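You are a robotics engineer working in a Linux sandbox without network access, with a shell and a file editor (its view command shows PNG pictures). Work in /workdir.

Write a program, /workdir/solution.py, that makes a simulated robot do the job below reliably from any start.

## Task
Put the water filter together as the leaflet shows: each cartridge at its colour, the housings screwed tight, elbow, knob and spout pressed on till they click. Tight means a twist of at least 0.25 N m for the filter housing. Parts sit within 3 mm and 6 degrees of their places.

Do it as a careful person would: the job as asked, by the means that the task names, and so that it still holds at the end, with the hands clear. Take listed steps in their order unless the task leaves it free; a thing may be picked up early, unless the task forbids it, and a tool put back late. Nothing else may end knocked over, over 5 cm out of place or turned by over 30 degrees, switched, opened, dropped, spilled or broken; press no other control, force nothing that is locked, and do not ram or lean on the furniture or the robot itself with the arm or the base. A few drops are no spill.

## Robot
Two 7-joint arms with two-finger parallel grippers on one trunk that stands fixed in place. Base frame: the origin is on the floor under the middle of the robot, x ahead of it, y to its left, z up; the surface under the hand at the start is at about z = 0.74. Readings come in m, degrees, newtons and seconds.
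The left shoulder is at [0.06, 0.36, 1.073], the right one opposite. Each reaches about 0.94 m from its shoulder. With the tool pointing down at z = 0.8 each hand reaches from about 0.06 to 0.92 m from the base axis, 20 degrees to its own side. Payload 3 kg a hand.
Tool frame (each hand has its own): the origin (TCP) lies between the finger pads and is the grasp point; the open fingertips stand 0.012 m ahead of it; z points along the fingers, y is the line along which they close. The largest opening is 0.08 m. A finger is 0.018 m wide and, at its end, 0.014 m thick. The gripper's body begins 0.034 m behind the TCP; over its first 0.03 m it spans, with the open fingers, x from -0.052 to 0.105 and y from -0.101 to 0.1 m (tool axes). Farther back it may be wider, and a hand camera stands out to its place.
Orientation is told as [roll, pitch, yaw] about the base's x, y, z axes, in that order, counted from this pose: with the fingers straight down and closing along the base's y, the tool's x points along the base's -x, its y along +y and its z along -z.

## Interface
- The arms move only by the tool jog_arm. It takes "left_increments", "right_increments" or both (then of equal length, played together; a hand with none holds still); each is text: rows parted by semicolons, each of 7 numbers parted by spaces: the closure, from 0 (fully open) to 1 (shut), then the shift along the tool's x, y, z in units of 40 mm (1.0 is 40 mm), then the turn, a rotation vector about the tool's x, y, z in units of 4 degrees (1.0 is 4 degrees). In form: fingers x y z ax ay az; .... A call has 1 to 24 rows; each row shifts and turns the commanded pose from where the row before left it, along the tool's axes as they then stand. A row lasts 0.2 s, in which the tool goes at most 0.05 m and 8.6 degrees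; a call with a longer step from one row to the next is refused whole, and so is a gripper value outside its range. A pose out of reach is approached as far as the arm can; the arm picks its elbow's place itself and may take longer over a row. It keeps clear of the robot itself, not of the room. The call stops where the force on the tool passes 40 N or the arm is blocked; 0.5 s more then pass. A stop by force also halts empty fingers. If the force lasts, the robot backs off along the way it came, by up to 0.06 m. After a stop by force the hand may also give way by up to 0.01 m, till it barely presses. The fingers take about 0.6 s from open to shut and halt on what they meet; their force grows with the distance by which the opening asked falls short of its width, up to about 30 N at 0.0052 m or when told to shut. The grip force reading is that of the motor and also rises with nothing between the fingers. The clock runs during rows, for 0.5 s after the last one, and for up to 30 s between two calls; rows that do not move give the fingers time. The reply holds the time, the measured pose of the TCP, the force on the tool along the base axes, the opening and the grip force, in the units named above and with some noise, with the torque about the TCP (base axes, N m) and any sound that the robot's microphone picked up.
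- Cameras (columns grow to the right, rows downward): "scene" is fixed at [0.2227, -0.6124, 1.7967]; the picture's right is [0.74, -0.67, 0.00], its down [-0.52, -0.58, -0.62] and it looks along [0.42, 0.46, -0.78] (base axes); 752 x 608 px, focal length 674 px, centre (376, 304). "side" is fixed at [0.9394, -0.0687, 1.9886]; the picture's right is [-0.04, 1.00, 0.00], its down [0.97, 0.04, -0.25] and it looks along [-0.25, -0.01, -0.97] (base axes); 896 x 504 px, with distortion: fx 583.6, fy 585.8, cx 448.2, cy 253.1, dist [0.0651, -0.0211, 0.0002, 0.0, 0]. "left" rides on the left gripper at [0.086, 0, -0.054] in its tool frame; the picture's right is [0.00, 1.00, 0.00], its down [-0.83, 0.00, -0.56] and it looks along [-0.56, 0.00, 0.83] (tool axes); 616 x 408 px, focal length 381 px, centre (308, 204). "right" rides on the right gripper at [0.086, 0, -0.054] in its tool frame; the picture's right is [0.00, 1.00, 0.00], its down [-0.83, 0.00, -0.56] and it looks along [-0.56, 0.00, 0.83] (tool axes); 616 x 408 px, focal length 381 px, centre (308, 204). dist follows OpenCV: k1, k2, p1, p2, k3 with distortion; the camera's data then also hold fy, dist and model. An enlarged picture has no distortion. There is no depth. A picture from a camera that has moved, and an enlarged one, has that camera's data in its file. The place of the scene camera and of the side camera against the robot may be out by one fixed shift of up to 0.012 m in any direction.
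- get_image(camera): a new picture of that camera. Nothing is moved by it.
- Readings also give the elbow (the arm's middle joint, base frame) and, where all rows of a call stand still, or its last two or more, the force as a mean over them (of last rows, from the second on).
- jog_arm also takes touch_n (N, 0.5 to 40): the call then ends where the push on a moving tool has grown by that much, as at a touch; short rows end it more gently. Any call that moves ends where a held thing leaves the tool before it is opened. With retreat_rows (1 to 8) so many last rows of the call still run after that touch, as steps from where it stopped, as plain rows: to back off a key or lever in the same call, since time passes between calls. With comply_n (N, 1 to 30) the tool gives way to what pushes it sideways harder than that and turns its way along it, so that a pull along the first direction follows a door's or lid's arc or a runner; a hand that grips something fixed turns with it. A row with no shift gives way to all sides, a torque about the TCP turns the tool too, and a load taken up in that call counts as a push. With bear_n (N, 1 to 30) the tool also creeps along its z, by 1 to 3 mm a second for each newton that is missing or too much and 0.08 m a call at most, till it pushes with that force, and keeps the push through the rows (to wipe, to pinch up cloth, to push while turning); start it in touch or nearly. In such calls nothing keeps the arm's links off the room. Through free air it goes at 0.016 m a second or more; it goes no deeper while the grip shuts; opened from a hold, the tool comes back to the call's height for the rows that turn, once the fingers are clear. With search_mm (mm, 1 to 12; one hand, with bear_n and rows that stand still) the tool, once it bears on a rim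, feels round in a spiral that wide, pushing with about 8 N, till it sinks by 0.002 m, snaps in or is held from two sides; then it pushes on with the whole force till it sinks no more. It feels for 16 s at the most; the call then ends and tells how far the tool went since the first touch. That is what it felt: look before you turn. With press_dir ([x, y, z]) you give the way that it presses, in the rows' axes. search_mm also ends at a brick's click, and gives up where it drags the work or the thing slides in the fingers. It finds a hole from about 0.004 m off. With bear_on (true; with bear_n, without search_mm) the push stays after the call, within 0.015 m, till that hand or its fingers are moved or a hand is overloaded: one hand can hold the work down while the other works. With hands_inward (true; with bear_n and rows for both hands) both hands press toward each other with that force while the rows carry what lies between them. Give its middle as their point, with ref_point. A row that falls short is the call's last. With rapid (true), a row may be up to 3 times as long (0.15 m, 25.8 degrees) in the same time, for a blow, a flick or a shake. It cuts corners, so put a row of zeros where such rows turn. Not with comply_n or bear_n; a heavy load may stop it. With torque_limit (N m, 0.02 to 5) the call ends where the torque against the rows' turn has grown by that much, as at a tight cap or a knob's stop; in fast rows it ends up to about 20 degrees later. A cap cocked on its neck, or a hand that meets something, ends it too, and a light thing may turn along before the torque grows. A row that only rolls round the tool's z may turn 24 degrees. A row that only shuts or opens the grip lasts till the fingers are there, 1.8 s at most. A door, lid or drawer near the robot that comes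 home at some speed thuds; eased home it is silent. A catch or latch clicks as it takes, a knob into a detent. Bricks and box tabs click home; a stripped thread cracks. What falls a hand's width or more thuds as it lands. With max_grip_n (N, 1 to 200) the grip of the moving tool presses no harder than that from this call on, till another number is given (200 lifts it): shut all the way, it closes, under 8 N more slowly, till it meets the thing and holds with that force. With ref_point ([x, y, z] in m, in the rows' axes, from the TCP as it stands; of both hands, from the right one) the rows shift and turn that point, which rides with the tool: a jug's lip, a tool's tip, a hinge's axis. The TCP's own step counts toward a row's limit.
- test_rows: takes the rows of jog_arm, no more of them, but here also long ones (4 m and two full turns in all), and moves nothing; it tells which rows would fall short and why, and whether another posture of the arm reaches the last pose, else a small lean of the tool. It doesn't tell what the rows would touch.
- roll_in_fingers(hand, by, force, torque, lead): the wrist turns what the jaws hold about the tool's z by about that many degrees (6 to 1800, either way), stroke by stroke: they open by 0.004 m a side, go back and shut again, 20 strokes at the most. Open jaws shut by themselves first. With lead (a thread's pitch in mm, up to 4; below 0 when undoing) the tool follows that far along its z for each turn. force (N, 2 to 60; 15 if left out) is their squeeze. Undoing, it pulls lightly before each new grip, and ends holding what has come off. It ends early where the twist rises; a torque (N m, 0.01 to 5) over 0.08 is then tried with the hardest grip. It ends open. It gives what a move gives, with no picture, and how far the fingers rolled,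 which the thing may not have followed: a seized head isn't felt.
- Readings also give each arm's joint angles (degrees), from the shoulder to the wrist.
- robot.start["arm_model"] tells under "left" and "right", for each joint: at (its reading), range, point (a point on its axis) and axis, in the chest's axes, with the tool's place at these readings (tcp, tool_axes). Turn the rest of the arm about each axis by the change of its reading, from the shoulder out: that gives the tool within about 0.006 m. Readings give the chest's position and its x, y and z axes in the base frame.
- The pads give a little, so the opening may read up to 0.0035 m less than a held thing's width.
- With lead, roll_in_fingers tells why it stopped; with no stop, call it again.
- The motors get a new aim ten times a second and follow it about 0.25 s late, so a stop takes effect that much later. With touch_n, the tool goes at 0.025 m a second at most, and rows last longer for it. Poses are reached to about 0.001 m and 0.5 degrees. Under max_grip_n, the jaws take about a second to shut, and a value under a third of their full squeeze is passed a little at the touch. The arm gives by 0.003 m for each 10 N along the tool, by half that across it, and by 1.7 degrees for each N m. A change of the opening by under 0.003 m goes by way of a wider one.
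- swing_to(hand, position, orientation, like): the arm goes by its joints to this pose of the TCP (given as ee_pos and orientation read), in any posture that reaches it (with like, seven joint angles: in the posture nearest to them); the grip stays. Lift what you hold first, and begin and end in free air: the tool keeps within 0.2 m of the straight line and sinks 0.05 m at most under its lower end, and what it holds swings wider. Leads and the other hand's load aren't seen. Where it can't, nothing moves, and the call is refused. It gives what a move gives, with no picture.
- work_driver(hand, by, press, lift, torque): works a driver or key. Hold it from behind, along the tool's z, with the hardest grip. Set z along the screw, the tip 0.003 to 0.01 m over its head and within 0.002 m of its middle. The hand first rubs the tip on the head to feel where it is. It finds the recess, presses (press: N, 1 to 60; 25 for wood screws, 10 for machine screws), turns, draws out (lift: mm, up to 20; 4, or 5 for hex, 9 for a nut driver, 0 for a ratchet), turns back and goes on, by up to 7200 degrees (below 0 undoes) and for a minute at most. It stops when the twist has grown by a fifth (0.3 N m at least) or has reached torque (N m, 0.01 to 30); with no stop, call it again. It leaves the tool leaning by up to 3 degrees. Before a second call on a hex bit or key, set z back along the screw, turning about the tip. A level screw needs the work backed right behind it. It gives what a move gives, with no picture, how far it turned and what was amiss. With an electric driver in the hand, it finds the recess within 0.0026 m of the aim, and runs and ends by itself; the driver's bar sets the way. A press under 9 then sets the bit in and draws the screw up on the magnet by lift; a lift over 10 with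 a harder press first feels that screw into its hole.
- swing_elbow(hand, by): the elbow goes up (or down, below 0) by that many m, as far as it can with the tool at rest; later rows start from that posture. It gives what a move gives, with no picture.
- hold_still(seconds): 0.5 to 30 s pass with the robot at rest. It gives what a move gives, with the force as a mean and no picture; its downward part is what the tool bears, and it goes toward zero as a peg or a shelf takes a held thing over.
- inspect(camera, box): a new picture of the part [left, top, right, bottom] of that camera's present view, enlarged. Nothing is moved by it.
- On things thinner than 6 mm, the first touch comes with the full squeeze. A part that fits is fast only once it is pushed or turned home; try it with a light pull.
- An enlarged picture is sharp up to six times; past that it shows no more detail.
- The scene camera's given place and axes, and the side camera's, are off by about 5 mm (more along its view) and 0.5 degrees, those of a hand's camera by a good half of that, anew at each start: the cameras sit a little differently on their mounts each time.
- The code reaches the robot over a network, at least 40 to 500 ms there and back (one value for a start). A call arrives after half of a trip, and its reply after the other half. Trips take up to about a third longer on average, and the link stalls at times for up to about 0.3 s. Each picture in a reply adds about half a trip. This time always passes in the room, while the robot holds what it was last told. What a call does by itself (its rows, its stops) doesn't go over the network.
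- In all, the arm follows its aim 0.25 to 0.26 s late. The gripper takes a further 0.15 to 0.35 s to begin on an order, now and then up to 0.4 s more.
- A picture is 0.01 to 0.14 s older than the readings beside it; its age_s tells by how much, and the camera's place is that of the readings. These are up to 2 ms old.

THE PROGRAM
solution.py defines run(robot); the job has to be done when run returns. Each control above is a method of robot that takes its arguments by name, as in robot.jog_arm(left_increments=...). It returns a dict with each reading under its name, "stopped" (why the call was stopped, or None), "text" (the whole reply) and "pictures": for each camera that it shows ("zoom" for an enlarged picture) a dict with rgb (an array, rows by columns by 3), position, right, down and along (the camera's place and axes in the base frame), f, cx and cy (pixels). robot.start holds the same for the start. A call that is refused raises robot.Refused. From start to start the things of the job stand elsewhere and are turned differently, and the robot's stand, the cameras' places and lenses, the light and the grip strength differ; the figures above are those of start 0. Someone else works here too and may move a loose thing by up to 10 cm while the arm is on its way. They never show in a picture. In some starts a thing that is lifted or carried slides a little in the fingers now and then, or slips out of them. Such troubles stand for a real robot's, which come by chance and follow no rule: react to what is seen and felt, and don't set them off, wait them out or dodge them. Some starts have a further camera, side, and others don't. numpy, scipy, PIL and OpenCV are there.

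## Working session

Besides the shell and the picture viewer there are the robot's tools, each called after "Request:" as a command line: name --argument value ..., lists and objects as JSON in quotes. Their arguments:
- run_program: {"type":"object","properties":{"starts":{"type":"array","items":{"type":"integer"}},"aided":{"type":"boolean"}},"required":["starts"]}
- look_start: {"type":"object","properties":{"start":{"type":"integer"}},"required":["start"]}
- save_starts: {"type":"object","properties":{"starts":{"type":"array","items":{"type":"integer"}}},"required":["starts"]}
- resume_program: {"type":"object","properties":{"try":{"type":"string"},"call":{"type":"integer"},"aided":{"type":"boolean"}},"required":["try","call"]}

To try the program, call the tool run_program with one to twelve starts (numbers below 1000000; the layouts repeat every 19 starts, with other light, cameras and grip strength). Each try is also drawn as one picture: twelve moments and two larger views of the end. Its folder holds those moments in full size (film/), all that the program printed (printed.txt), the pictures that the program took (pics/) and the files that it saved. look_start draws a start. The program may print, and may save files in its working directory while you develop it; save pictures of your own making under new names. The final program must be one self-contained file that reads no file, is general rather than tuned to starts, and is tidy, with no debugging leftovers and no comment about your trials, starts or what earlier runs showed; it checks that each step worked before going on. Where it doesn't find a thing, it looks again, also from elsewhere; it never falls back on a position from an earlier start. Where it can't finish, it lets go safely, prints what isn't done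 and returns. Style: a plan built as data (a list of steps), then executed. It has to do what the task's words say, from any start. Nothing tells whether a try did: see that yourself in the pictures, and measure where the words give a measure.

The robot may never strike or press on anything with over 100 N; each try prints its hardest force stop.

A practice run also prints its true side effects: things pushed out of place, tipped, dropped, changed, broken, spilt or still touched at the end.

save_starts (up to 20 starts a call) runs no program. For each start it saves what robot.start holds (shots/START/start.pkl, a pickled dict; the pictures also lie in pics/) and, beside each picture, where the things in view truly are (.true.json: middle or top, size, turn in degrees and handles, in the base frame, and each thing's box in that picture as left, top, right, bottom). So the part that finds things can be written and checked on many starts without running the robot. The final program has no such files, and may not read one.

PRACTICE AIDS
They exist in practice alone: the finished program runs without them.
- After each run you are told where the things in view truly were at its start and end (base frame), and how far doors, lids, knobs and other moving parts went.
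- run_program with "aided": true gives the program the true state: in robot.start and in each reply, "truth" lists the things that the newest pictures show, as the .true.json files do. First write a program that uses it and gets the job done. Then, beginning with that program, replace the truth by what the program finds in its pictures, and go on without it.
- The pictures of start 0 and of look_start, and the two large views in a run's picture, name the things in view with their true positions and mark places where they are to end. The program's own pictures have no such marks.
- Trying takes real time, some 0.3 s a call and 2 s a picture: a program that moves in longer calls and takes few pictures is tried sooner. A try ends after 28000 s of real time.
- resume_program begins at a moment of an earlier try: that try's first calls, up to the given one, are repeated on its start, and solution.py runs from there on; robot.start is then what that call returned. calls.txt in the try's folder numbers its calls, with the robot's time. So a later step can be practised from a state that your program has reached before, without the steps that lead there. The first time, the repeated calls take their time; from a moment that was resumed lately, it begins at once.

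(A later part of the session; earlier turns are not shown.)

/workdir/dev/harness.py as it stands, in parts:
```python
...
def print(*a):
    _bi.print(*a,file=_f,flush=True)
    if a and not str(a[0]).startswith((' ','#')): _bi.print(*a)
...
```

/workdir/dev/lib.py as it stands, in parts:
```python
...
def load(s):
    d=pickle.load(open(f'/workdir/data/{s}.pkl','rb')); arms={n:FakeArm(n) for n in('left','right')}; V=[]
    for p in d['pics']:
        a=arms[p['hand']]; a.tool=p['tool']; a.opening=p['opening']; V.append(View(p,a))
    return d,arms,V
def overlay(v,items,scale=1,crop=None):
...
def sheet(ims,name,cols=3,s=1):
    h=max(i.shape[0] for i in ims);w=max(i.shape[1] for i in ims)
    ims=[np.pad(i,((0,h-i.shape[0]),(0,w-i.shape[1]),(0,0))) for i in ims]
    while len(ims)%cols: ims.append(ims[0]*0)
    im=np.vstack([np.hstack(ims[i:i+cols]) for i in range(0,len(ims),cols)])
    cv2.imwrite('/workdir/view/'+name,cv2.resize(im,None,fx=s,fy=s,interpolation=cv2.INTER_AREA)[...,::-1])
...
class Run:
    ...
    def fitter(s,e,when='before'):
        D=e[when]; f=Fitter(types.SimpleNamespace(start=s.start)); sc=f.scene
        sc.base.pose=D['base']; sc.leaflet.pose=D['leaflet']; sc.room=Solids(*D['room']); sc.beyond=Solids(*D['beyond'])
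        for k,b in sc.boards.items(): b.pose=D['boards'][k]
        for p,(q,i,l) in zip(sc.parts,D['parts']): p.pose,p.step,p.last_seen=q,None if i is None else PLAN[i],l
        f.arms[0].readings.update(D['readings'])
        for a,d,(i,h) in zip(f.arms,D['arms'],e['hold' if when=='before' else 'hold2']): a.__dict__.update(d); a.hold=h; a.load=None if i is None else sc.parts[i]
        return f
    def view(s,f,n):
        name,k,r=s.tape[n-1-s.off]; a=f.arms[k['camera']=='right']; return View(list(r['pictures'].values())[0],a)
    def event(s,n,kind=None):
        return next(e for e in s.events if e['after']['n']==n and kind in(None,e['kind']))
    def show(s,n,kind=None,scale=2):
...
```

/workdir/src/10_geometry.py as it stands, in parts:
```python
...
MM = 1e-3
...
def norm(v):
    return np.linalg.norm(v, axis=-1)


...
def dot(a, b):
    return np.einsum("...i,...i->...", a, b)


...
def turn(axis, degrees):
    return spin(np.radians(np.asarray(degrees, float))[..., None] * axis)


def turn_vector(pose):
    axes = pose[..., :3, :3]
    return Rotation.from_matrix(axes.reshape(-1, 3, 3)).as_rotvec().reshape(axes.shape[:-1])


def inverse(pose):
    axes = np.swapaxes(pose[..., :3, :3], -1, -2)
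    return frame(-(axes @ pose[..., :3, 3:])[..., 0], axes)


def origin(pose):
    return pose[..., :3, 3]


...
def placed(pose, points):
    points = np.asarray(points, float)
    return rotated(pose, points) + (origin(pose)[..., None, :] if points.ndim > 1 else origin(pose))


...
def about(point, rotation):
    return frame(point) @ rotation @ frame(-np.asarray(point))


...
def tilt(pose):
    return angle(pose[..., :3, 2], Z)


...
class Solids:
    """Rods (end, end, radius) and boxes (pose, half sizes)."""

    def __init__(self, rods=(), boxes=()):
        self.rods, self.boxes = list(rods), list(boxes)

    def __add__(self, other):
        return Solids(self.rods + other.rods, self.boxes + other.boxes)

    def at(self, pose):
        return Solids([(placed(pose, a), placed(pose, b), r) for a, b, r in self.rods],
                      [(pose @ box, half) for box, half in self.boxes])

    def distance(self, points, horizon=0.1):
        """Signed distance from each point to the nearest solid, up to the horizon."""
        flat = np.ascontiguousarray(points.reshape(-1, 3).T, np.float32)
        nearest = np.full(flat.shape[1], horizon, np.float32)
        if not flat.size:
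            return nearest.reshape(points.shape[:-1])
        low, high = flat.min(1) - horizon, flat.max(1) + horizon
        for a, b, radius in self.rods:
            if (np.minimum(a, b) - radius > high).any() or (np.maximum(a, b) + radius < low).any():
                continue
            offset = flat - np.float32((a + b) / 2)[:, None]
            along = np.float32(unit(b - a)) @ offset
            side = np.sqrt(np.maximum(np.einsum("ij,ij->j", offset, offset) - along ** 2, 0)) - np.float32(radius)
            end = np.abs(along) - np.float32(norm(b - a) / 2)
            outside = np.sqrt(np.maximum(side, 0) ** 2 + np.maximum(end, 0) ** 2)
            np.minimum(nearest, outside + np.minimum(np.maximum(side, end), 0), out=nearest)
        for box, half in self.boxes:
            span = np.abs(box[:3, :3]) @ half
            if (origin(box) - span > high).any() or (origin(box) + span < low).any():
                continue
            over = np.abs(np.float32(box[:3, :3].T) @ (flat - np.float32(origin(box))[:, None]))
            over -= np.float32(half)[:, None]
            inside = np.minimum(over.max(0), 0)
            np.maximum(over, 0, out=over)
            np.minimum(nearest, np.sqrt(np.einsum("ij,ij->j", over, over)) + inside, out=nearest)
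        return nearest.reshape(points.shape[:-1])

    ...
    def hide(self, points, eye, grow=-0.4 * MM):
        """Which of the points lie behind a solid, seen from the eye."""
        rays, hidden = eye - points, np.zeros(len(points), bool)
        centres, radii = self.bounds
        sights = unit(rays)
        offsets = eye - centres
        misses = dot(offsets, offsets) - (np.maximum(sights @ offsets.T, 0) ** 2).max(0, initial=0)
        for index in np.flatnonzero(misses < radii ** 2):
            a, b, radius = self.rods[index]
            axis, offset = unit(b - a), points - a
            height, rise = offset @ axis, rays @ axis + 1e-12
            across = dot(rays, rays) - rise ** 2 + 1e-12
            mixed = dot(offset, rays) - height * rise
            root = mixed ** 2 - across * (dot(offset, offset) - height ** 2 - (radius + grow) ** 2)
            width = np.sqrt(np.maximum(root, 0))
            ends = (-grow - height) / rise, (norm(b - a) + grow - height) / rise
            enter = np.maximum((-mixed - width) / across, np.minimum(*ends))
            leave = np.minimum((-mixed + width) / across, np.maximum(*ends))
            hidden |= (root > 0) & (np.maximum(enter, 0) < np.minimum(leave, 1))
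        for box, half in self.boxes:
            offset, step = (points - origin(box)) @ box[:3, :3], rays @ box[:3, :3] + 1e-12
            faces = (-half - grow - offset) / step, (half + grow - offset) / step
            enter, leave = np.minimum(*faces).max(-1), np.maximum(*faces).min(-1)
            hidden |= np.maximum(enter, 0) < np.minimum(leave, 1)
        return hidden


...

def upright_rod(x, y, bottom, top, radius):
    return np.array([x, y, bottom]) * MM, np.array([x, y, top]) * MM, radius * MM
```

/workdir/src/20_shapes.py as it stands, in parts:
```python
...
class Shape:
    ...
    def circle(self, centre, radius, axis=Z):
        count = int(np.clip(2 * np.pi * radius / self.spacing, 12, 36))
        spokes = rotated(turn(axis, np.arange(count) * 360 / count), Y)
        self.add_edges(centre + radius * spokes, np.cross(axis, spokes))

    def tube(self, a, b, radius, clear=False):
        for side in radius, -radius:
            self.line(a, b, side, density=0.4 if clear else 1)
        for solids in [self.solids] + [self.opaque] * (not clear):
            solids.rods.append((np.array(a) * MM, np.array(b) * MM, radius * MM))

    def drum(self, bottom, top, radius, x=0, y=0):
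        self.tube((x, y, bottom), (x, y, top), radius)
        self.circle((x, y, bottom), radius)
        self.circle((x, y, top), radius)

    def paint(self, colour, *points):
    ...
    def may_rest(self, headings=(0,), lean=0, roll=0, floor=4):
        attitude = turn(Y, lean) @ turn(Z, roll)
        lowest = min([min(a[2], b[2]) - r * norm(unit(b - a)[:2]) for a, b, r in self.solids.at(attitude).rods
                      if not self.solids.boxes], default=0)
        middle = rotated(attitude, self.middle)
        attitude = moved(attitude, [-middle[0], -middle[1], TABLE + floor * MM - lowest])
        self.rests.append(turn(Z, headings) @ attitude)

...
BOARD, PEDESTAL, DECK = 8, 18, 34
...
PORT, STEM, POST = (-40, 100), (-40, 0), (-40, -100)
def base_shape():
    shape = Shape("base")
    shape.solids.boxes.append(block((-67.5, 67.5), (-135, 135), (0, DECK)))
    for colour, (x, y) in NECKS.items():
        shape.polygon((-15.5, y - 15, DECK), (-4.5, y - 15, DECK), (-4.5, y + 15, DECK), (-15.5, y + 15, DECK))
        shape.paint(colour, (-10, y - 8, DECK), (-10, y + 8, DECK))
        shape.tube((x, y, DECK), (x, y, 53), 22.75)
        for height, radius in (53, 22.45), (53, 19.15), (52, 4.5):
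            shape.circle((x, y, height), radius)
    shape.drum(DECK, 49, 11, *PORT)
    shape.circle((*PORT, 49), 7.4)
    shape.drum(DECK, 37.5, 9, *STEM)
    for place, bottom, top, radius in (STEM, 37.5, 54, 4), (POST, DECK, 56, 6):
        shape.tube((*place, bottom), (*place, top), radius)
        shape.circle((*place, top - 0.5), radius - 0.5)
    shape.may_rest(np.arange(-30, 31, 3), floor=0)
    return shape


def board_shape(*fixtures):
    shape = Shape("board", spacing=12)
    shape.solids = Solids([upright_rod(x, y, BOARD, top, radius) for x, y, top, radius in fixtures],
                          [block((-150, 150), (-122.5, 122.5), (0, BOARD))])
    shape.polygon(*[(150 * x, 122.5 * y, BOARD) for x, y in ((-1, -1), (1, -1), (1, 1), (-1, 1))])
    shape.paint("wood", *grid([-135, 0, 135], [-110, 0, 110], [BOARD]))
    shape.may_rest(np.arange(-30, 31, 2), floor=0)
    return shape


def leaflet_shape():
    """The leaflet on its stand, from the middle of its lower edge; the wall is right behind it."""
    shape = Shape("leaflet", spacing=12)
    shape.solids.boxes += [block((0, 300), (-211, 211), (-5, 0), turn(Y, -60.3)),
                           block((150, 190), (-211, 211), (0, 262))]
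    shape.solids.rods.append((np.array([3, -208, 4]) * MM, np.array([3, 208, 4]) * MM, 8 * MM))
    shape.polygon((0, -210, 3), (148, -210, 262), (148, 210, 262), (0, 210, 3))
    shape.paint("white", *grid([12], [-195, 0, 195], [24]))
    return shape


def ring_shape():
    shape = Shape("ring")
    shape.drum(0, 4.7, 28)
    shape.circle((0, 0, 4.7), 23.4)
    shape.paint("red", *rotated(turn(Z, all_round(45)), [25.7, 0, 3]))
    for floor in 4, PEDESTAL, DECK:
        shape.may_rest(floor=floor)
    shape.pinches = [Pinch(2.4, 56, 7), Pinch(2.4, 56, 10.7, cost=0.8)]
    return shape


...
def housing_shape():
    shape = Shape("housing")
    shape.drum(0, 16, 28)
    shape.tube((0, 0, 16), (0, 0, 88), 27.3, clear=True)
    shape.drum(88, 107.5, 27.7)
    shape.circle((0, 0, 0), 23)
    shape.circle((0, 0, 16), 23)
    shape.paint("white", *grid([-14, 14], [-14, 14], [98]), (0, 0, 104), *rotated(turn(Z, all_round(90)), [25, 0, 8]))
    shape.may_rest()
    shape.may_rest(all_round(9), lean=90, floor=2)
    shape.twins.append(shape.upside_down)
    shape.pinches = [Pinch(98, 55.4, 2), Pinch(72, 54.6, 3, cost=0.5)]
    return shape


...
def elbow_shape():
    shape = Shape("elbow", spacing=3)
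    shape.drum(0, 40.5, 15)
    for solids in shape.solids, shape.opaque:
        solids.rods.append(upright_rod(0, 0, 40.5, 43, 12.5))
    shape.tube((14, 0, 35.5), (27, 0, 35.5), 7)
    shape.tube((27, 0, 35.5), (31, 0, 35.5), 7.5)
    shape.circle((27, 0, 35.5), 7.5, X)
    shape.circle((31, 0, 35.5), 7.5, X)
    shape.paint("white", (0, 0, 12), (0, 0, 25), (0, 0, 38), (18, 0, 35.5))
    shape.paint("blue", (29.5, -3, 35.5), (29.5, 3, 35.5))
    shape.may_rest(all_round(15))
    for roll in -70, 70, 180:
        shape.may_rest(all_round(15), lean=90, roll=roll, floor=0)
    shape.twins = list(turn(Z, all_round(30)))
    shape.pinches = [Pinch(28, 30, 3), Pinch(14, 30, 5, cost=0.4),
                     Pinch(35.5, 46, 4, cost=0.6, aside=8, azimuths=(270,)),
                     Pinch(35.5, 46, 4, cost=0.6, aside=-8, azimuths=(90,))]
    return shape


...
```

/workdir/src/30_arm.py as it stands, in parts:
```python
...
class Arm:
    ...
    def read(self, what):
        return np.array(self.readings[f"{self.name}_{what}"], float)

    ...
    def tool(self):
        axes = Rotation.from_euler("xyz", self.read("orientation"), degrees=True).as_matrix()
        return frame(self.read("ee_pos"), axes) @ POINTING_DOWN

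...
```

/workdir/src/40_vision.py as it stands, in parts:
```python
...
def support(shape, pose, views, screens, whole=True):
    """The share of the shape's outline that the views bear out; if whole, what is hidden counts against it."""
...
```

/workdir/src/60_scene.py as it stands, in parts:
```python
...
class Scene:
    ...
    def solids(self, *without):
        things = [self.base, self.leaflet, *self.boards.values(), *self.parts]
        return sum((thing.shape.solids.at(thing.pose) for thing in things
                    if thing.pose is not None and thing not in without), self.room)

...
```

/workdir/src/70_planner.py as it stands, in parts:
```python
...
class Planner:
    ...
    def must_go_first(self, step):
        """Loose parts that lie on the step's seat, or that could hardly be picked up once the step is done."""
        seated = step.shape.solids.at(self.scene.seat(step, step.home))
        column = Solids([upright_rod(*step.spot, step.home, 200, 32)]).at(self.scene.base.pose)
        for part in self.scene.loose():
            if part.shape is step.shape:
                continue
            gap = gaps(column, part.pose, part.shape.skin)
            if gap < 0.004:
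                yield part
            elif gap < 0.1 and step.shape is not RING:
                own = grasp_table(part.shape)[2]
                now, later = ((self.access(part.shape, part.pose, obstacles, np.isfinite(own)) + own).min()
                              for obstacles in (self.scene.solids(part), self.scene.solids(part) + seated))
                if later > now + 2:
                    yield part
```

View /workdir/start0/pics/000_scene.png

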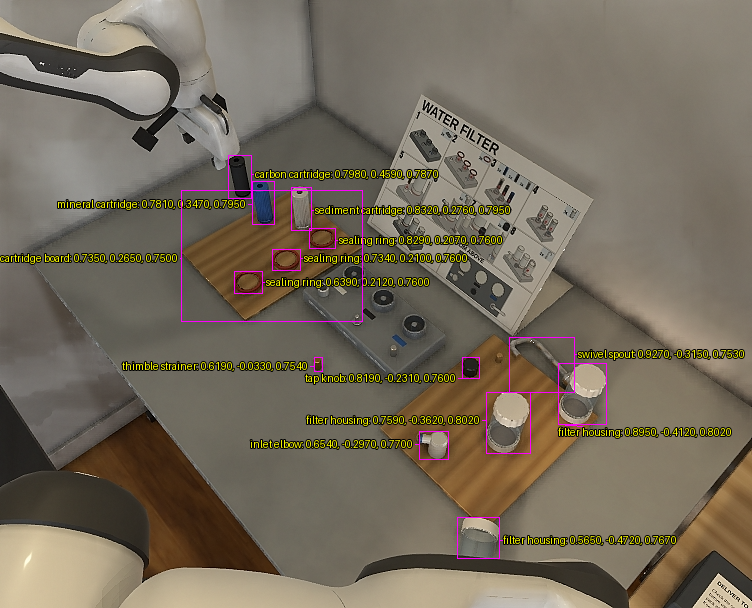

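```bash
cd /workdir; grep -n "STEP\|LEG\|^# load\|^# watch\|carried\|^[a-z]" runs/012_start6/log.txt | cut -c1-170 | head -60; python - <<'E'
import json
d=json.load(open('/workdir/shots/2/pics/'+sorted(__import__('os').listdir('/workdir/shots/2/pics'))[0])) if 0 else None
import glob
f=sorted(glob.glob('/workdir/shots/2/**/*.true.json',recursive=True))
print(f)
for t in json.load(open(f[-2]))['things'] if isinstance(json.load(open(f[-2])),dict) else json.load(open(f[-2])): print({k:v for k,v in t.items() if k!='box'})
E
```

```text
61:# STEP 0 sealing ring over the white neck at call 45 real 83s cpu 33s
62:# LEG ring [710.8 223.1 761.4] tilt 0 -> home left p0 a0 t0 r70/-70 c0.2
67:# watch ring [711.1 223.1 759. ] err [0.1 0.1 1.4] tilt 0.0/0 hd 0/92.0
76:# load ring dtool [-1.7 -0.1  1.1] [-1.1  3.7  0.3] sup 0.59 err [ 0.5 -2.1 -2.1] tilt 3.9/2 hd -140/-49.0
81:# load ring dtool [-0. -0.  0.] [-0.1  0.1  0. ] sup 0.59 err [-0.  -1.9 -2.7] tilt 0.2/4 hd -140/-49.0
93:# watch ring [744.3  63.9 789.2] err [ 0.3 -0.3  2.6] tilt 5.1/23 hd -140/-49.0
94:# carried ring [ 1.   5.1 48.2] False
95:# LEG ring [744.3  63.7 791.6] tilt 5 -> home left p0 a0 t5 r180/20 c0.2
101:# watch ring [746.2  63.  789. ] err [ 2.  -1.1  2.3] tilt 4.8/23 hd -141/-49.0
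105:sealing ring over the white neck: the fingers closed to 0.045 m on the ring
108:# LEG ring [746.   62.9 791.3] tilt 5 -> home left p0 a0 t5 r-151/20 c0.2
114:sealing ring over the white neck: the ring is not where it was
115:# LEG ring [806.  225.8 761.4] tilt 0 -> home left p0 a0 t0 r80/20 c0.2
122:# watch ring [805.9 225.9 759. ] err [-0.1 -0.1  1.4] tilt 0.0/0 hd -0/92.0
130:# load ring dtool [-2.1 -0.1  3. ] [ 0.3  3.5 -0.1] sup 0.62 err [ 2.5  0.9 -3.2] tilt 3.3/0 hd -60/33.0
135:# load ring dtool [ 0. -0.  0.] [ 0.   0.2 -0. ] sup 0.60 err [ 2.4  0.6 -2.5] tilt 0.4/4 hd -60/33.0
141:sealing ring over the white neck: the ring does not go onto its seat
144:# LEG ring [746.3  59.5 794.1] tilt 1 -> home left p0 a0 t1 r67/-80 c0.2
150:# watch ring [744.3  58.9 795.5] err [ 0.2 -0.1  0.9] tilt 3.4/3 hd -63/29.0
158:# load ring dtool [ 0.3 -0.1 -0.1] [ 0.1 -0.9  0. ] sup 0.60 err [ 0.5 -1.1  0.7] tilt 1.2/0 hd 150/-116.0
163:# load ring dtool [ 0.1  0.  -0. ] [ 0.1 -0.1  0. ] sup 0.61 err [-0.3 -0.5  0.7] tilt 0.3/1 hd 150/-116.0
174:# watch ring [744.5  63.1 780. ] err [-0.5  0.1  1.4] tilt 0.6/0 hd 150/-116.0
175:# carried ring [ 0.3  0.6 39.1] True
176:# STEP 1 sealing ring over the black neck at call 131 real 240s cpu 38s
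177:# LEG ring [616.  220.2 762. ] tilt 8 -> home left p0 a0 t8 r170/-20 c0.3
183:# watch ring [616.2 220.6 758.9] err [0.2 0.6 1.3] tilt 0.0/0 hd -0/92.0
191:# load ring dtool [-2.6  0.  -0.2] [-1.7  5.3  0.6] sup 0.64 err [ 2.1 -1.3 -2.8] tilt 5.5/2 hd 169/-97.0
196:# load ring dtool [-0. -0.  0.] [-0.1  0.   0.1] sup 0.71 err [ 2.7 -1.5 -2.9] tilt 0.2/4 hd 169/-97.0
205:sealing ring over the black neck: the ring is not where it was
281:sealing ring over the black neck: no ring is to be seen
351:sealing ring over the black neck: no ring is to be seen
421:sealing ring over the black neck: no ring is to be seen
491:sealing ring over the black neck: no ring is to be seen
562:sealing ring over the black neck: no ring is to be seen
632:sealing ring over the black neck: no ring is to be seen
703:sealing ring over the black neck: no ring is to be seen
['/workdir/shots/2/pics/000_left.true.json', '/workdir/shots/2/pics/000_right.true.json', '/workdir/shots/2/pics/000_scene.true.json', '/workdir/shots/2/pics/000_side.true.json']
{'name': 'sealing ring', 'centre': [0.574, 0.375, 0.76], 'size': [0.056, 0.056, 0.005], 'yaw': 91.0, 'tilt': 0, 'foot_top_z': [0.758, 0.763]}
{'name': 'sediment cartridge', 'centre': [0.688, 0.541, 0.795], 'size': [0.036, 0.036, 0.095], 'yaw': 106.0, 'tilt': 0, 'foot_top_z': [0.748, 0.843]}
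{'name': 'sealing ring', 'centre': [0.669, 0.377, 0.76], 'size': [0.056, 0.056, 0.005], 'yaw': 91.0, 'tilt': 0, 'foot_top_z': [0.758, 0.763]}
{'name': 'carbon cartridge', 'centre': [0.468, 0.393, 0.787], 'size': [0.036, 0.036, 0.095], 'yaw': -70.0, 'tilt': 0, 'foot_top_z': [0.74, 0.835]}
{'name': 'sealing ring', 'centre': [0.764, 0.378, 0.76], 'size': [0.056, 0.056, 0.005], 'yaw': 91.0, 'tilt': 0, 'foot_top_z': [0.758, 0.763]}
{'name': 'mineral cartridge', 'centre': [0.636, 0.436, 0.795], 'size': [0.036, 0.036, 0.095], 'yaw': -173.0, 'tilt': 0, 'foot_top_z': [0.748, 0.843]}
{'name': 'thimble strainer', 'centre': [0.784, -0.161, 0.762], 'size': [0.013, 0.013, 0.028], 'yaw': 140.0, 'tilt': 0, 'foot_top_z': [0.748, 0.776]}
{'name': 'filter housing', 'centre': [0.529, -0.238, 0.802], 'size': [0.056, 0.056, 0.108], 'yaw': 10.0, 'tilt': 0, 'foot_top_z': [0.748, 0.856]}
{'name': 'filter housing', 'centre': [0.63, -0.368, 0.794], 'size': [0.056, 0.056, 0.108], 'yaw': -82.0, 'tilt': 0, 'foot_top_z': [0.74, 0.848]}
{'name': 'filter housing', 'centre': [0.788, -0.269, 0.802], 'size': [0.056, 0.056, 0.108], 'yaw': 33.0, 'tilt': 0, 'foot_top_z': [0.748, 0.856]}
{'name': 'inlet elbow', 'centre': [0.634, -0.104, 0.77], 'size': [0.046, 0.03, 0.043], 'yaw': -91.0, 'tilt': 0, 'foot_top_z': [0.748, 0.791]}
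{'name': 'tap knob', 'centre': [0.671, -0.184, 0.76], 'size': [0.03, 0.03, 0.024], 'yaw': 39.0, 'tilt': 0, 'foot_top_z': [0.748, 0.772]}
{'name': 'swivel spout', 'centre': [0.825, -0.124, 0.753], 'size': [0.074, 0.026, 0.147], 'yaw': -123.0, 'tilt': 90, 'foot_top_z': [0.74, 0.766]}
{'name': 'housing board', 'centre': [0.673, -0.167, 0.754], 'size': [0.245, 0.3, 0.028], 'yaw': -91.0, 'tilt': 0, 'foot_top_z': [0.74, 0.768]}
{'name': 'water filter base', 'centre': [0.667, 0.128, 0.768], 'size': [0.27, 0.135, 0.056], 'yaw': -90.0, 'tilt': 0, 'foot_top_z': [0.74, 0.796]}
{'name': 'cartridge board', 'centre': [0.669, 0.432, 0.75], 'size': [0.245, 0.3, 0.021], 'yaw': -89.0, 'tilt': 0, 'foot_top_z': [0.74, 0.761]}
```

```bash
cd /workdir/dev; sed -n 60,94p ../runs/012_start6/log.txt | cut -c1-210; ls ../runs/012_start6 ../runs/012_start2 | tr '\n' ' '; cat > t_show.py <<'E'
from lib import *
R=Run(sys.argv[1]); ns=list(map(int,sys.argv[2:]))
print([(e['kind'],e['after']['n']) for e in R.events])
sheet([R.show(n,None,1.3) for n in ns],'a.png',2)
E
python t_show.py 012_start6 56 59 2>&1 | tail -3
```

```text
# lens [-1.9 -3.2  2. ] [-0.2 -0.  -0.1] [ 86.8   0.4 -55.4]
# STEP 0 sealing ring over the white neck at call 45 real 83s cpu 33s
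# LEG ring [710.8 223.1 761.4] tilt 0 -> home left p0 a0 t0 r70/-70 c0.2
   46 t90 jog_a l (12, '0.00')  [712.7 223.2 892.5] [0.0, 0.0, 69.9] F [1.0, 0.1, -0.8] M [-0.03, -0.03, -0.02] w 0.0798 
   47 get_image left  pic 20
   48 t92 jog_a l (9, '0.00')  [711.8 224.1 815. ] [-0.1, 0.0, 69.9] F [-0.01, 0.2, -0.18] M [-0.01, 0.0, 0.05] w 0.0798 
   49 inspect left [178.0, 133.0, 443.0, 309.0] pic 21
# watch ring [711.1 223.1 759. ] err [0.1 0.1 1.4] tilt 0.0/0 hd 0/92.0
   50 t94 jog_a l (3, '0.15')  [712.7 223.4 809.9] [-0.1, 0.0, 69.9] F [0.27, -0.16, -0.23] M [-0.03, -0.03, -0.01] w 0.0681 
   51 t96 jog_a l (2, '0.15') {'touch_n': 8} [711.5 222.1 769.9] [-0.1, 0.0, 69.9] F [0.6, 0.4, 0.2] M [-0.02, 0.01, -0.02] w 0.0681 
   52 t98 jog_a l (1, '1.00') {'max_grip_n': 200} [711.6 222.1 770. ] [-0.1, 0.0, 69.9] F [-0.18, -0.02, 0.09] M [0.08, -0.02, -0.02] w 0.0545 
   53 t99 jog_a l (3, '1.00')  [712.3 223.  800. ] [-0.1, 0.0, 69.9] F [0.0, -0.2, 0.4] M [-0.01, 0.02, -0.01] w 0.0545 
   54 t100 jog_a l (2, '1.00')  [712.1 221.6 892.7] [0.0, 0.0, 69.9] F [0.4, 0.3, -1.1] M [0.01, 0.04, 0.03] w 0.0544 
   55 t105 jog_a l (19, '1.00')  [745.6  63.4 894.2] [0.2, 0.0, -70.0] F [0.4, 0.2, 0.2] M [-0.03, 0.03, -0.04] w 0.0541 
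   56 t106 swing l  {'by': 0.03092241431978282} [745.7  63.4 893.7] [0.2, 0.0, -70.0] F [0.1, 0.1, -0.8] M [0.0, 0.04, 0.01] w 0.0541 
   57 get_image left  pic 22
# load ring dtool [-1.7 -0.1  1.1] [-1.1  3.7  0.3] sup 0.59 err [ 0.5 -2.1 -2.1] tilt 3.9/2 hd -140/-49.0
# base True [ 0.2  0.3 -0. ] 0.00 sup 0.75 err [-0.4  2.1 17.7] tilt 0.1/0 hd 0/-90.0
   58 t108 jog_a l (2, '1.00')  [745.8  66.  893.6] [-1.0, -3.7, -70.0] F [0.2, 0.4, 0.2] M [-0.02, 0.01, 0.02] w 0.0541 
   59 t110 jog_a l (8, '1.00')  [746.2  66.2 831.9] [-1.0, -3.7, -70.0] F [-0.44, -0.07, -0.48] M [-0.01, -0.02, -0.01] w 0.0541 
   60 inspect left [111.0, 147.0, 505.0, 408.0] pic 23
# load ring dtool [-0. -0.  0.] [-0.1  0.1  0. ] sup 0.59 err [-0.  -1.9 -2.7] tilt 0.2/4 hd -140/-49.0
# base True [-0.1 -0.4  0. ] 0.08 sup 0.67 err [-0.5  1.7 17.8] tilt 0.1/0 hd 0/-90.0
   61 t111 jog_a l (4, '1.00')  [745.2  66.1 810.7] [-1.0, -3.7, -70.0] F [0.01, -0.06, 0.11] M [-0.01, -0.01, 0.01] w 0.0541 
   62 t112 jog_a l (2, '1.00')  [744.4  66.5 808.9] [-1.4, -4.0, -69.9] F [0.2, 0.5, -1.0] M [0.0, -0.01, -0.01] w 0.0541 
   63 t113 jog_a l (2, '1.00')  [744.   65.4 809.2] [-1.0, -3.7, -70.0] F [0.3, 0.6, 0.5] M [0.02, 0.03, 0.02] w 0.0541 
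   64 t114 jog_a l (2, '1.00')  [744.3  66.3 809. ] [-1.0, -3.7, -70.0] F [-0.1, -0.4, 1.0] M [-0.01, 0.0, 0.01] w 0.0541 
   65 t115 jog_a l (2, '1.00')  [743.8  66.7 808.6] [-1.7, -3.6, -69.9] F [0.8, -0.2, 0.0] M [0.0, -0.01, -0.04] w 0.0541 
   66 t117 jog_a l (1, '1.00') {'touch_n': 5} [743.5  66.4 800.6] [-1.6, -3.8, -70.0] F [-0.4, 0.0, 0.1] M [0.01, 0.01, -0.01] w 0.054 ["stopped in row 1 (left hand): the force on the tool changed by as much as
   67 t118 jog_a l (1, '0.17')  [743.5  66.3 800.6] [-1.6, -3.8, -70.0] F [0.13, 0.15, -0.08] M [0.0, -0.02, 0.0] w 0.0661 
   68 t119 jog_a l (4, '0.17')  [743.3  70.4 845.1] [-1.6, -3.9, -70.0] F [-0.2, 0.2, 0.0] M [0.04, 0.02, 0.03] w 0.0661 
   69 t121 jog_a l (3, '0.00')  [743.3  70.5 845. ] [-1.6, -3.8, -70.0] F [0.1, 0.25, -0.33] M [-0.02, 0.02, 0.02] w 0.0798 
   70 inspect left [184.0, 148.0, 432.0, 313.0] pic 24
# watch ring [744.3  63.9 789.2] err [ 0.3 -0.3  2.6] tilt 5.1/23 hd -140/-49.0
# carried ring [ 1.   5.1 48.2] False
../runs/012_start2: calls.txt film film.png log.txt pics printed.txt solution.py start.pkl state0.pkl state1.pkl state2.pkl state3.pkl state4.pkl state5.pkl state6.pkl tape.pkl  ../runs/012_start6: calls.txt events.pkl film film.png log.txt pics printed.txt solution.py start.pkl state0.pkl state1.pkl tape.pkl   File "/workdir/dev/lib.py", line 51, in event
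    return next(e for e in s.events if e['after']['n']==n and kind in(None,e['kind']))
StopIteration
```

```bash
cd /workdir/dev; python - <<'E'
from lib import *
R=Run('012_start6')
print([(e['kind'],e['after']['n']) for e in R.events])
sheet([R.show(57,'see_load',1.2),R.show(60,'see_load',1.2),R.show(70,'watch',1.2)],'a.png',2)
E
```

```text
[('watch', 49), ('see_load', 57), ('see_base', 57), ('see_load', 60), ('see_base', 60), ('watch', 70), ('watch', 75), ('watch', 85), ('watch', 91), ('see_load', 98), ('see_base', 98), ('see_load', 101), ('see_base', 101), ('watch', 112), ('see_load', 119), ('see_base', 119), ('see_load', 122), ('see_base', 122), ('watch', 131), ('watch', 136), ('see_load', 143), ('see_base', 143), ('see_load', 146), ('see_base', 146), ('watch', 153)]
```

View /workdir/view/a.png

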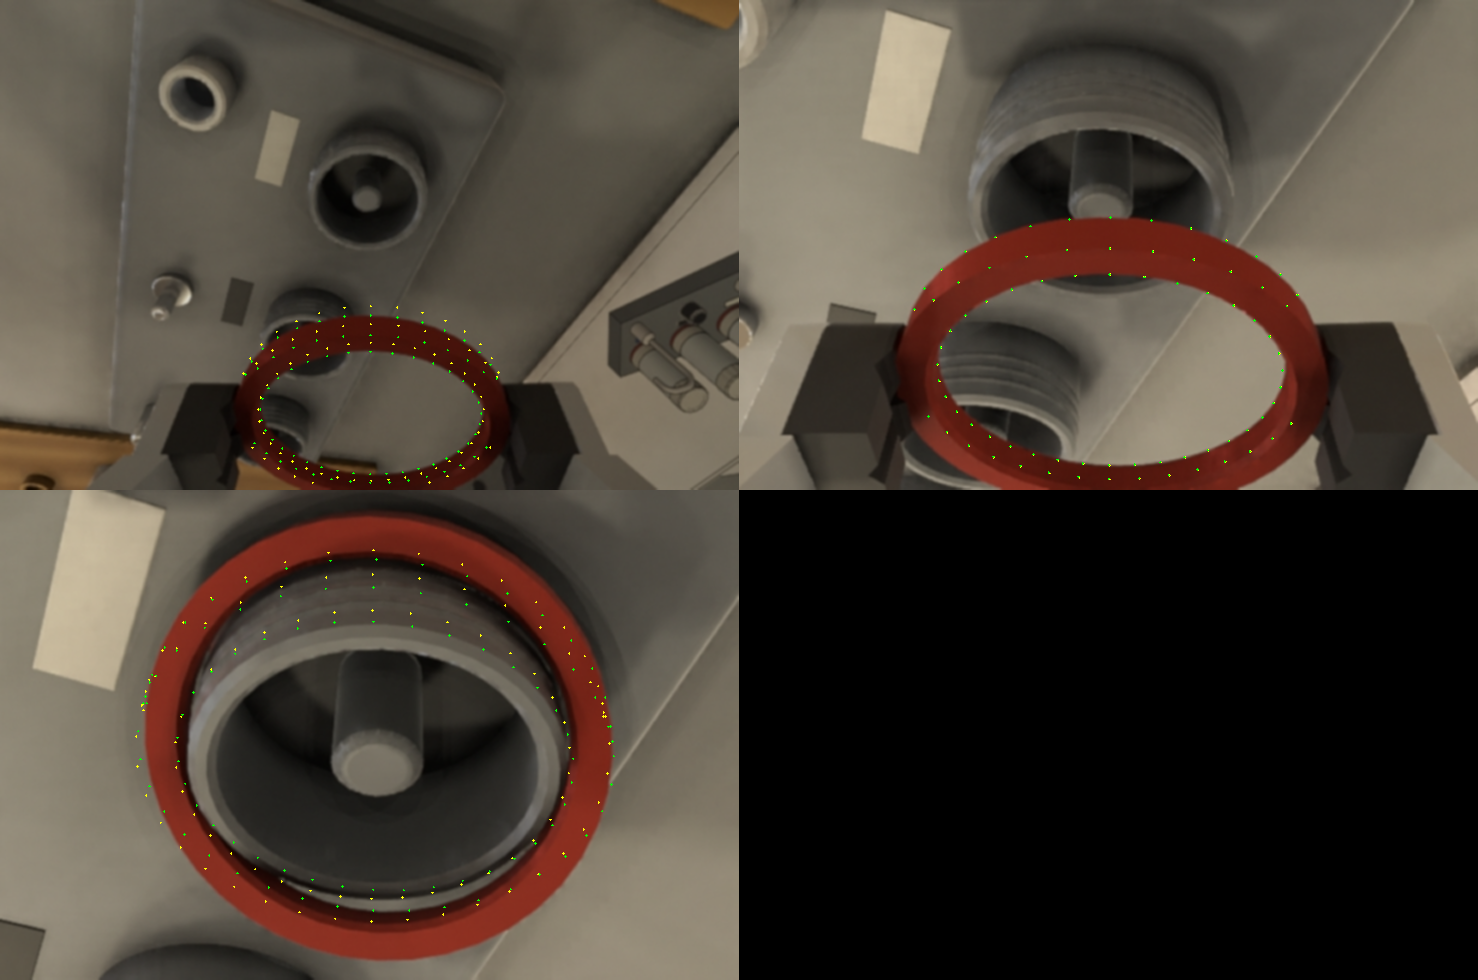

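```bash
cd /workdir; python - <<'E'
import re
def sub(path, pairs):
    s=open(path).read()
    for a,b in pairs:
        assert s.count(a)==1,(path,a,s.count(a))
        s=s.replace(a,b)
    open(path,'w').write(s)
open('dev/ed.py','w').write('''def sub(path, *pairs):
    path='/workdir/src/'+path if not path.startswith('/') else path
    s=open(path).read()
    for a,b in pairs:
        assert s.count(a)==1,(path,a,s.count(a))
        s=s.replace(a,b)
    open(path,'w').write(s)
def between(path,a,b,new):
    path='/workdir/src/'+path if not path.startswith('/') else path
    s=open(path).read(); assert s.count(a)==1,(a,s.count(a)); i=s.index(a); j=s.index(b,i+len(a)) if b else len(s)
    open(path,'w').write(s[:i]+new+s[j:])
''')
sub('src/10_geometry.py',[
('"""Rods (end, end, radius) and boxes (pose, half sizes)."""','"""Rods (end, end, radius, bore) and boxes (pose, half sizes)."""'),
('[(placed(pose, a), placed(pose, b), r) for a, b, r in self.rods]','[(placed(pose, a), placed(pose, b), *radii) for a, b, *radii in self.rods]'),
('        for a, b, radius in self.rods:\n            if (np.minimum','        for a, b, radius, bore in self.rods:\n            if (np.minimum'),
('''- along ** 2, 0)) - np.float32(radius)
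''','''- along ** 2, 0)) - np.float32(radius)
            if bore:
                side = np.maximum(side, np.float32(bore - radius) - side)
'''),
('a, b, radius = self.rods[index]','a, b, radius, bore = self.rods[index]'),
('''            root = mixed ** 2 - across * (dot(offset, offset) - height ** 2 - (radius + grow) ** 2)
            width = np.sqrt(np.maximum(root, 0))
''','''            root = mixed ** 2 - across * (dot(offset, offset) - height ** 2)
            width, hollow = (np.sqrt(np.maximum(root + across * r ** 2, 0)) for r in (radius + grow, bore and bore - grow))
'''),
('''            enter = np.maximum((-mixed - width) / across, np.minimum(*ends))
            leave = np.minimum((-mixed + width) / across, np.maximum(*ends))
            hidden |= (root > 0) & (np.maximum(enter, 0) < np.minimum(leave, 1))
''','''            for near, far in (-width, -hollow), (hollow, width):
                enter = np.maximum((near - mixed) / across, np.minimum(*ends))
                leave = np.minimum((far - mixed) / across, np.maximum(*ends))
                hidden |= np.maximum(enter, 0) < np.minimum(leave, 1)
'''),
('''def upright_rod(x, y, bottom, top, radius):
    return np.array([x, y, bottom]) * MM, np.array([x, y, top]) * MM, radius * MM

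''','''def rod(a, b, radius, bore=0):
    """A rod from its measures in millimetres."""
    return np.array(a) * MM, np.array(b) * MM, radius * MM, bore * MM
'''),
])
sub('src/20_shapes.py',[
('def tube(self, a, b, radius, clear=False):','def tube(self, a, b, radius, bore=0, clear=False):'),
('solids.rods.append((np.array(a) * MM, np.array(b) * MM, radius * MM))','solids.rods.append(rod(a, b, radius, bore))'),
('''    def drum(self, bottom, top, radius, x=0, y=0):
        self.tube((x, y, bottom), (x, y, top), radius)
        self.circle((x, y, bottom), radius)
        self.circle((x, y, top), radius)
''','''    def drum(self, bottom, top, radius, bore=0, at=(0, 0)):
        self.tube((*at, bottom), (*at, top), radius, bore)
        for height in bottom, top:
            for edge in filter(None, (radius, bore)):
                self.circle((*at, height), edge)
'''),
('for a, b, r in self.solids.at(attitude).rods','for a, b, r, _ in self.solids.at(attitude).rods'),
('shape.tube((x, y, DECK), (x, y, 53), 22.75)','shape.tube((x, y, DECK), (x, y, 53), 22.75, 19.15)\n        shape.tube((x, y, DECK), (x, y, 52), 4.5)'),
('''    shape.drum(DECK, 49, 11, *PORT)
    shape.circle((*PORT, 49), 7.4)
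    shape.drum(DECK, 37.5, 9, *STEM)
''','''    shape.drum(DECK, 49, 11, 7.4, PORT)
    shape.drum(DECK, 37.5, 9, at=STEM)
'''),
('[upright_rod(x, y, BOARD, top, radius) for','[rod((x, y, BOARD), (x, y, top), radius) for'),
('append((np.array([3, -208, 4]) * MM, np.array([3, 208, 4]) * MM, 8 * MM))','append(rod((3, -208, 4), (3, 208, 4), 8))'),
('''    shape.drum(0, 4.7, 28)
    shape.circle((0, 0, 4.7), 23.4)
''','''    shape.drum(0, 4.7, 28, 23.4)
'''),
('''    shape.drum(0, 16, 28)
    shape.tube((0, 0, 16), (0, 0, 88), 27.3, clear=True)
    shape.drum(88, 107.5, 27.7)
    shape.circle((0, 0, 0), 23)
    shape.circle((0, 0, 16), 23)
''','''    shape.drum(0, 16, 28, 23)
    shape.tube((0, 0, 16), (0, 0, 88), 27.3, 23, clear=True)
    shape.drum(88, 107.5, 27.7)
'''),
('solids.rods.append(upright_rod(0, 0, 40.5, 43, 12.5))','solids.rods.append(rod((0, 0, 40.5), (0, 0, 43), 12.5))'),
])
sub('src/70_planner.py',[('Solids([upright_rod(*step.spot, step.home, 200, 32)])','Solids([rod((*step.spot, step.home), (*step.spot, 200), 32)])')])
E
cd dev; python - <<'E'
from lib import *
R=Run('012_start6')
for n in (57,60,98,101,119,122,143,146):
    e=R.event(n,'see_load'); 
    D=e['before']; D['room']=([],D['room'][1])
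    f=R.fitter(e); v=R.view(f,n); a=f.arms[0]
    if n in(60,101,122,146): a.hold=h
    h0=a.hold
    p=fit(RING,v.tool@a.hold,[v],NEAR[1:]+FINE,((1,.3,1),(.6,3,1)),f.scene.solids(a.load),v.tool)
    h=inverse(v.tool)@p
    t=min([t for t in e['truth'] if t['name']=='sealing ring'],key=lambda t:norm(origin(p)-t['centre']))
    print(n,(origin(h)-origin(h0))*1e3,np.degrees(turn_vector(h@inverse(h0))),round(support(RING,p,[v],f.scene.solids(a.load)),2),(placed(p,RING.middle)-t['centre'])*1e3,round(tilt(p),1),t['tilt'])
    if n==60: sheet([overlay(v,[(RING,p)],1.5)],'a.png',1)
E
```

```text
57 [-0.69 -0.22  0.29] [-0.17  3.92  0.03] 0.45 [-0.04 -1.27 -1.51] 4.2 2
60 [-0.5   0.02  0.5 ] [-0.61  0.06  0.12] 0.47 [-0.27 -1.68 -2.47] 0.6 4
98 [-0.33 -0.02 -1.12] [ 0.02 -1.11  0.  ] 0.6 [0.46 0.4  0.57] 1.3 0
101 [ 0.16 -0.03 -0.07] [-0.    0.08 -0.  ] 0.64 [ 0.09 -0.02  1.55] 4.5 4
119 [ 0.53 -0.09 -0.29] [ 0.05 -0.8   0.  ] 0.63 [ 0.32 -0.83  0.09] 0.8 0
122 [ 0.14  0.01 -0.06] [0.15 0.01 0.  ] 0.64 [-0.53 -0.66  0.67] 0.4 1
143 [-0.02 -0.05 -0.02] [-0.47  1.21  0.03] 0.23 [-0.47 -0.44 -3.36] 1.4 2
146 [-0.02 -0.01 -0.03] [-0.6  -0.22  0.03] 0.37 [ 0.06 -0.71 -3.41] 4.1 4
```

View /workdir/view/a.png

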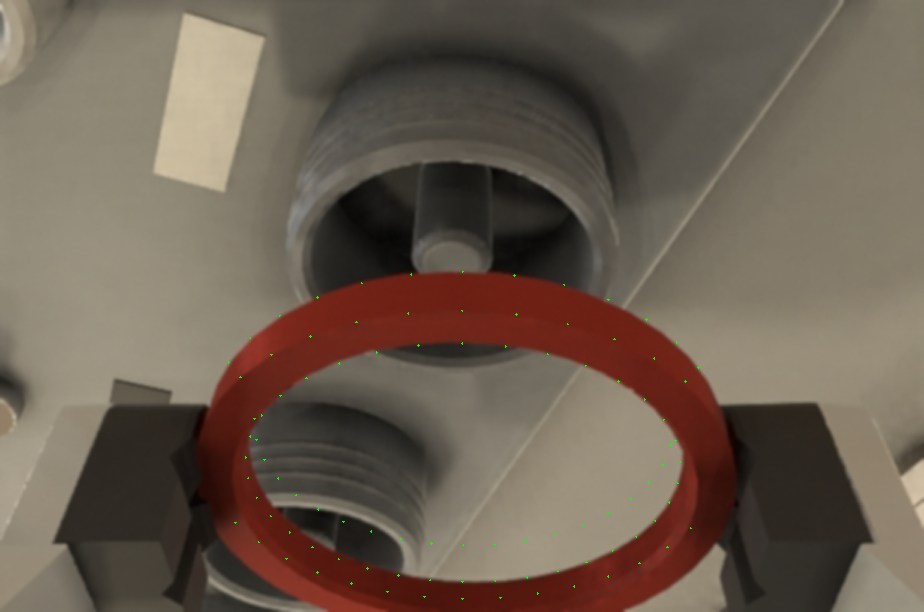

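```bash
cd /workdir/dev; cat > t_load.py <<'E'
from lib import *
R=Run('012_start6'); ims=[]
for n in (57,60,98,101,119,122,143,146):
    e=R.event(n,'see_load'); 
    D=e['before']; D['room']=([],D['room'][1])
    f=R.fitter(e); v=R.view(f,n); a=f.arms[0]
    if n in(60,101,122,146): a.hold=h0
    h0=a.hold; res=[]; t0=time.time(); sc=f.scene.solids(a.load)
    for sw in (0,-4,4,-9,9):
        g=v.tool@about(origin(h0),turn(Y,sw))@h0
        p=fit(RING,g,[v],NEAR[1:]+FINE,((1.5,.3,1.5),(.6,3,1)),sc,v.tool)
        res.append((support(RING,p,[v],sc),sw,p))
    s,sw,p=max(res,key=lambda r:r[0]); h=inverse(v.tool)@p
    t=min([t for t in e['truth'] if t['name']=='sealing ring'],key=lambda t:norm(origin(p)-t['centre']))
    print(n,[round(r[0],2) for r in res],(origin(h)-origin(h0))*1e3,np.degrees(turn_vector(h@inverse(h0))),(placed(p,RING.middle)-t['centre'])*1e3,round(tilt(p),1),t['tilt'],round(time.time()-t0,2))
    if n in(60,146): ims.append(overlay(v,[(RING,p)],1.2))
sheet(ims,'a.png',2)
E
python t_load.py
```

```text
57 [np.float64(0.46), np.float64(0.4), np.float64(0.47), np.float64(0.4), np.float64(0.45)] [-0.92 -0.19  0.48] [-0.28  3.89  0.04] [ 0.06 -1.48 -1.7 ] 4.2 2 0.08
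60 [np.float64(0.47), np.float64(0.4), np.float64(0.47), np.float64(0.4), np.float64(0.47)] [-1.09 -0.14  0.74] [-0.73  4.1   0.1 ] [-0.25 -1.56 -2.43] 0.7 4 0.08
98 [np.float64(0.6), np.float64(0.6), np.float64(0.51), np.float64(0.36), np.float64(0.26)] [-0.28 -0.03 -1.16] [ 0.06 -1.25  0.  ] [0.41 0.37 0.61] 1.4 0 0.07
101 [np.float64(0.64), np.float64(0.63), np.float64(0.51), np.float64(0.4), np.float64(0.3)] [-0.18 -0.04 -1.17] [ 0.01 -1.02  0.  ] [ 0.1  -0.02  1.54] 4.5 4 0.07
119 [np.float64(0.63), np.float64(0.63), np.float64(0.63), np.float64(0.44), np.float64(0.48)] [ 0.56 -0.09 -0.32] [ 0.05 -0.84 -0.  ] [ 0.31 -0.79  0.12] 0.9 0 0.08
122 [np.float64(0.64), np.float64(0.64), np.float64(0.64), np.float64(0.41), np.float64(0.33)] [ 0.69 -0.07 -0.37] [ 0.16 -0.73  0.01] [-0.51 -0.64  0.69] 0.4 1 0.08
143 [np.float64(0.24), np.float64(0.22), np.float64(0.42), np.float64(0.16), np.float64(0.43)] [-1.45 -0.15 -1.06] [-0.83  5.84  0.18] [ 1.01 -1.1  -2.33] 6.1 2 0.06
146 [np.float64(0.34), np.float64(0.29), np.float64(0.35), np.float64(0.19), np.float64(0.41)] [-0.62 -0.09 -0.07] [-0.21  8.96  0.07] [ 0.91 -1.01 -3.33] 4.3 4 0.07
```

View /workdir/view/a.png

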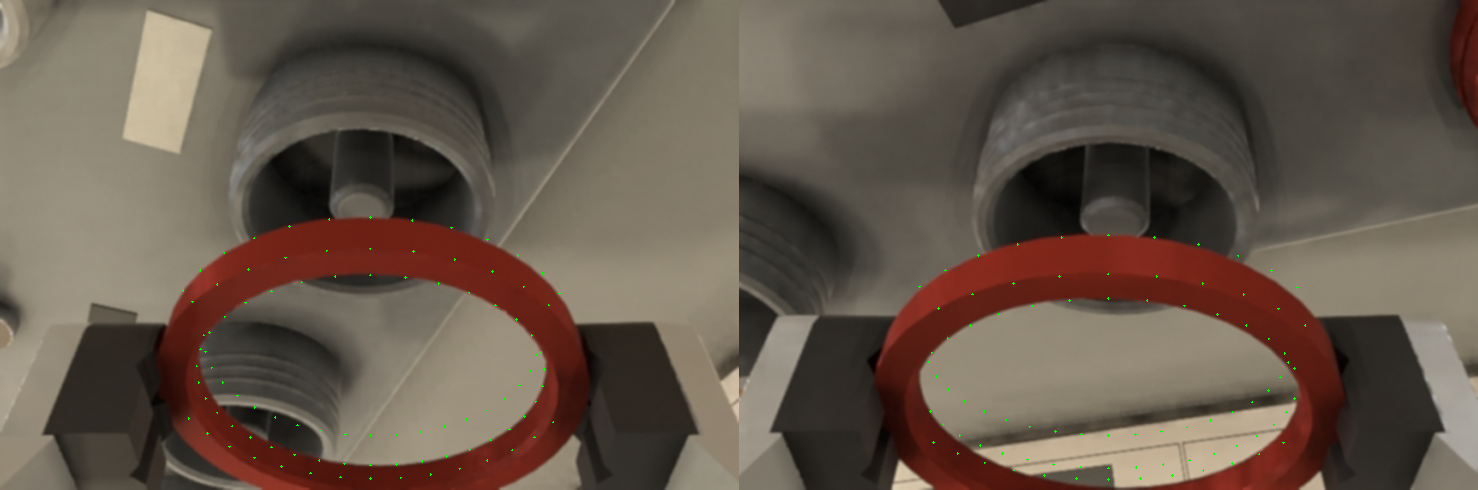

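```bash
cd /workdir/dev; sed -i 's/for sw in (0,-4,4,-9,9):/for sl,sw in grid([0,-.003,.003],[0,-5,5]):/; s/g=v.tool@about(origin(h0),turn(Y,sw))@h0/g=v.tool@frame([0,0,sl])@about(origin(h0),turn(Y,sw))@h0/; s/\[round(r\[0\],2) for r in res\]/np.array([r[0] for r in res])/' t_load.py; python t_load.py
```

```text
57 [0.46 0.4  0.47 0.6  0.58 0.6  0.36 0.36 0.45] [-0.25 -0.01 -2.55] [-0.7  -1.18 -0.03] [-0.1  -0.61  1.34] 1.3 2 0.16
60 [0.47 0.4  0.47 0.63 0.62 0.63 0.35 0.34 0.44] [-0.04 -0.02 -2.72] [-0.8  -0.97 -0.03] [-0.57 -0.13  0.95] 4.4 4 0.18
98 [0.6  0.59 0.51 0.59 0.6  0.43 0.39 0.39 0.51] [-0.03 -0.04 -1.43] [ 0.05 -0.7   0.  ] [0.2  0.29 0.88] 0.9 0 0.15
101 [0.64 0.63 0.51 0.64 0.64 0.48 0.41 0.41 0.53] [ 0.04 -0.05 -1.37] [-0.02 -0.9  -0.  ] [-0.11 -0.11  1.72] 4.3 4 0.2
119 [0.63 0.63 0.63 0.47 0.47 0.49 0.41 0.45 0.5 ] [ 0.75 -0.09 -0.5 ] [ 0.01 -0.54  0.  ] [ 0.28 -0.62  0.3 ] 0.6 0 0.18
122 [0.64 0.63 0.64 0.46 0.5  0.49 0.43 0.46 0.5 ] [ 0.7  -0.07 -0.39] [ 0.17 -0.71  0.01] [-0.52 -0.63  0.7 ] 0.5 1 0.18
143 [0.24 0.16 0.42 0.49 0.26 0.41 0.14 0.15 0.19] [-0.77 -0.13 -4.31] [-0.42  0.13  0.  ] [ 0.18 -0.74  0.93] 0.3 2 0.19
146 [0.34 0.22 0.54 0.56 0.34 0.53 0.21 0.2  0.28] [-0.52 -0.25 -4.25] [-0.36  0.91  0.01] [ 0.16 -0.75  0.82] 4.4 4 0.21
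```

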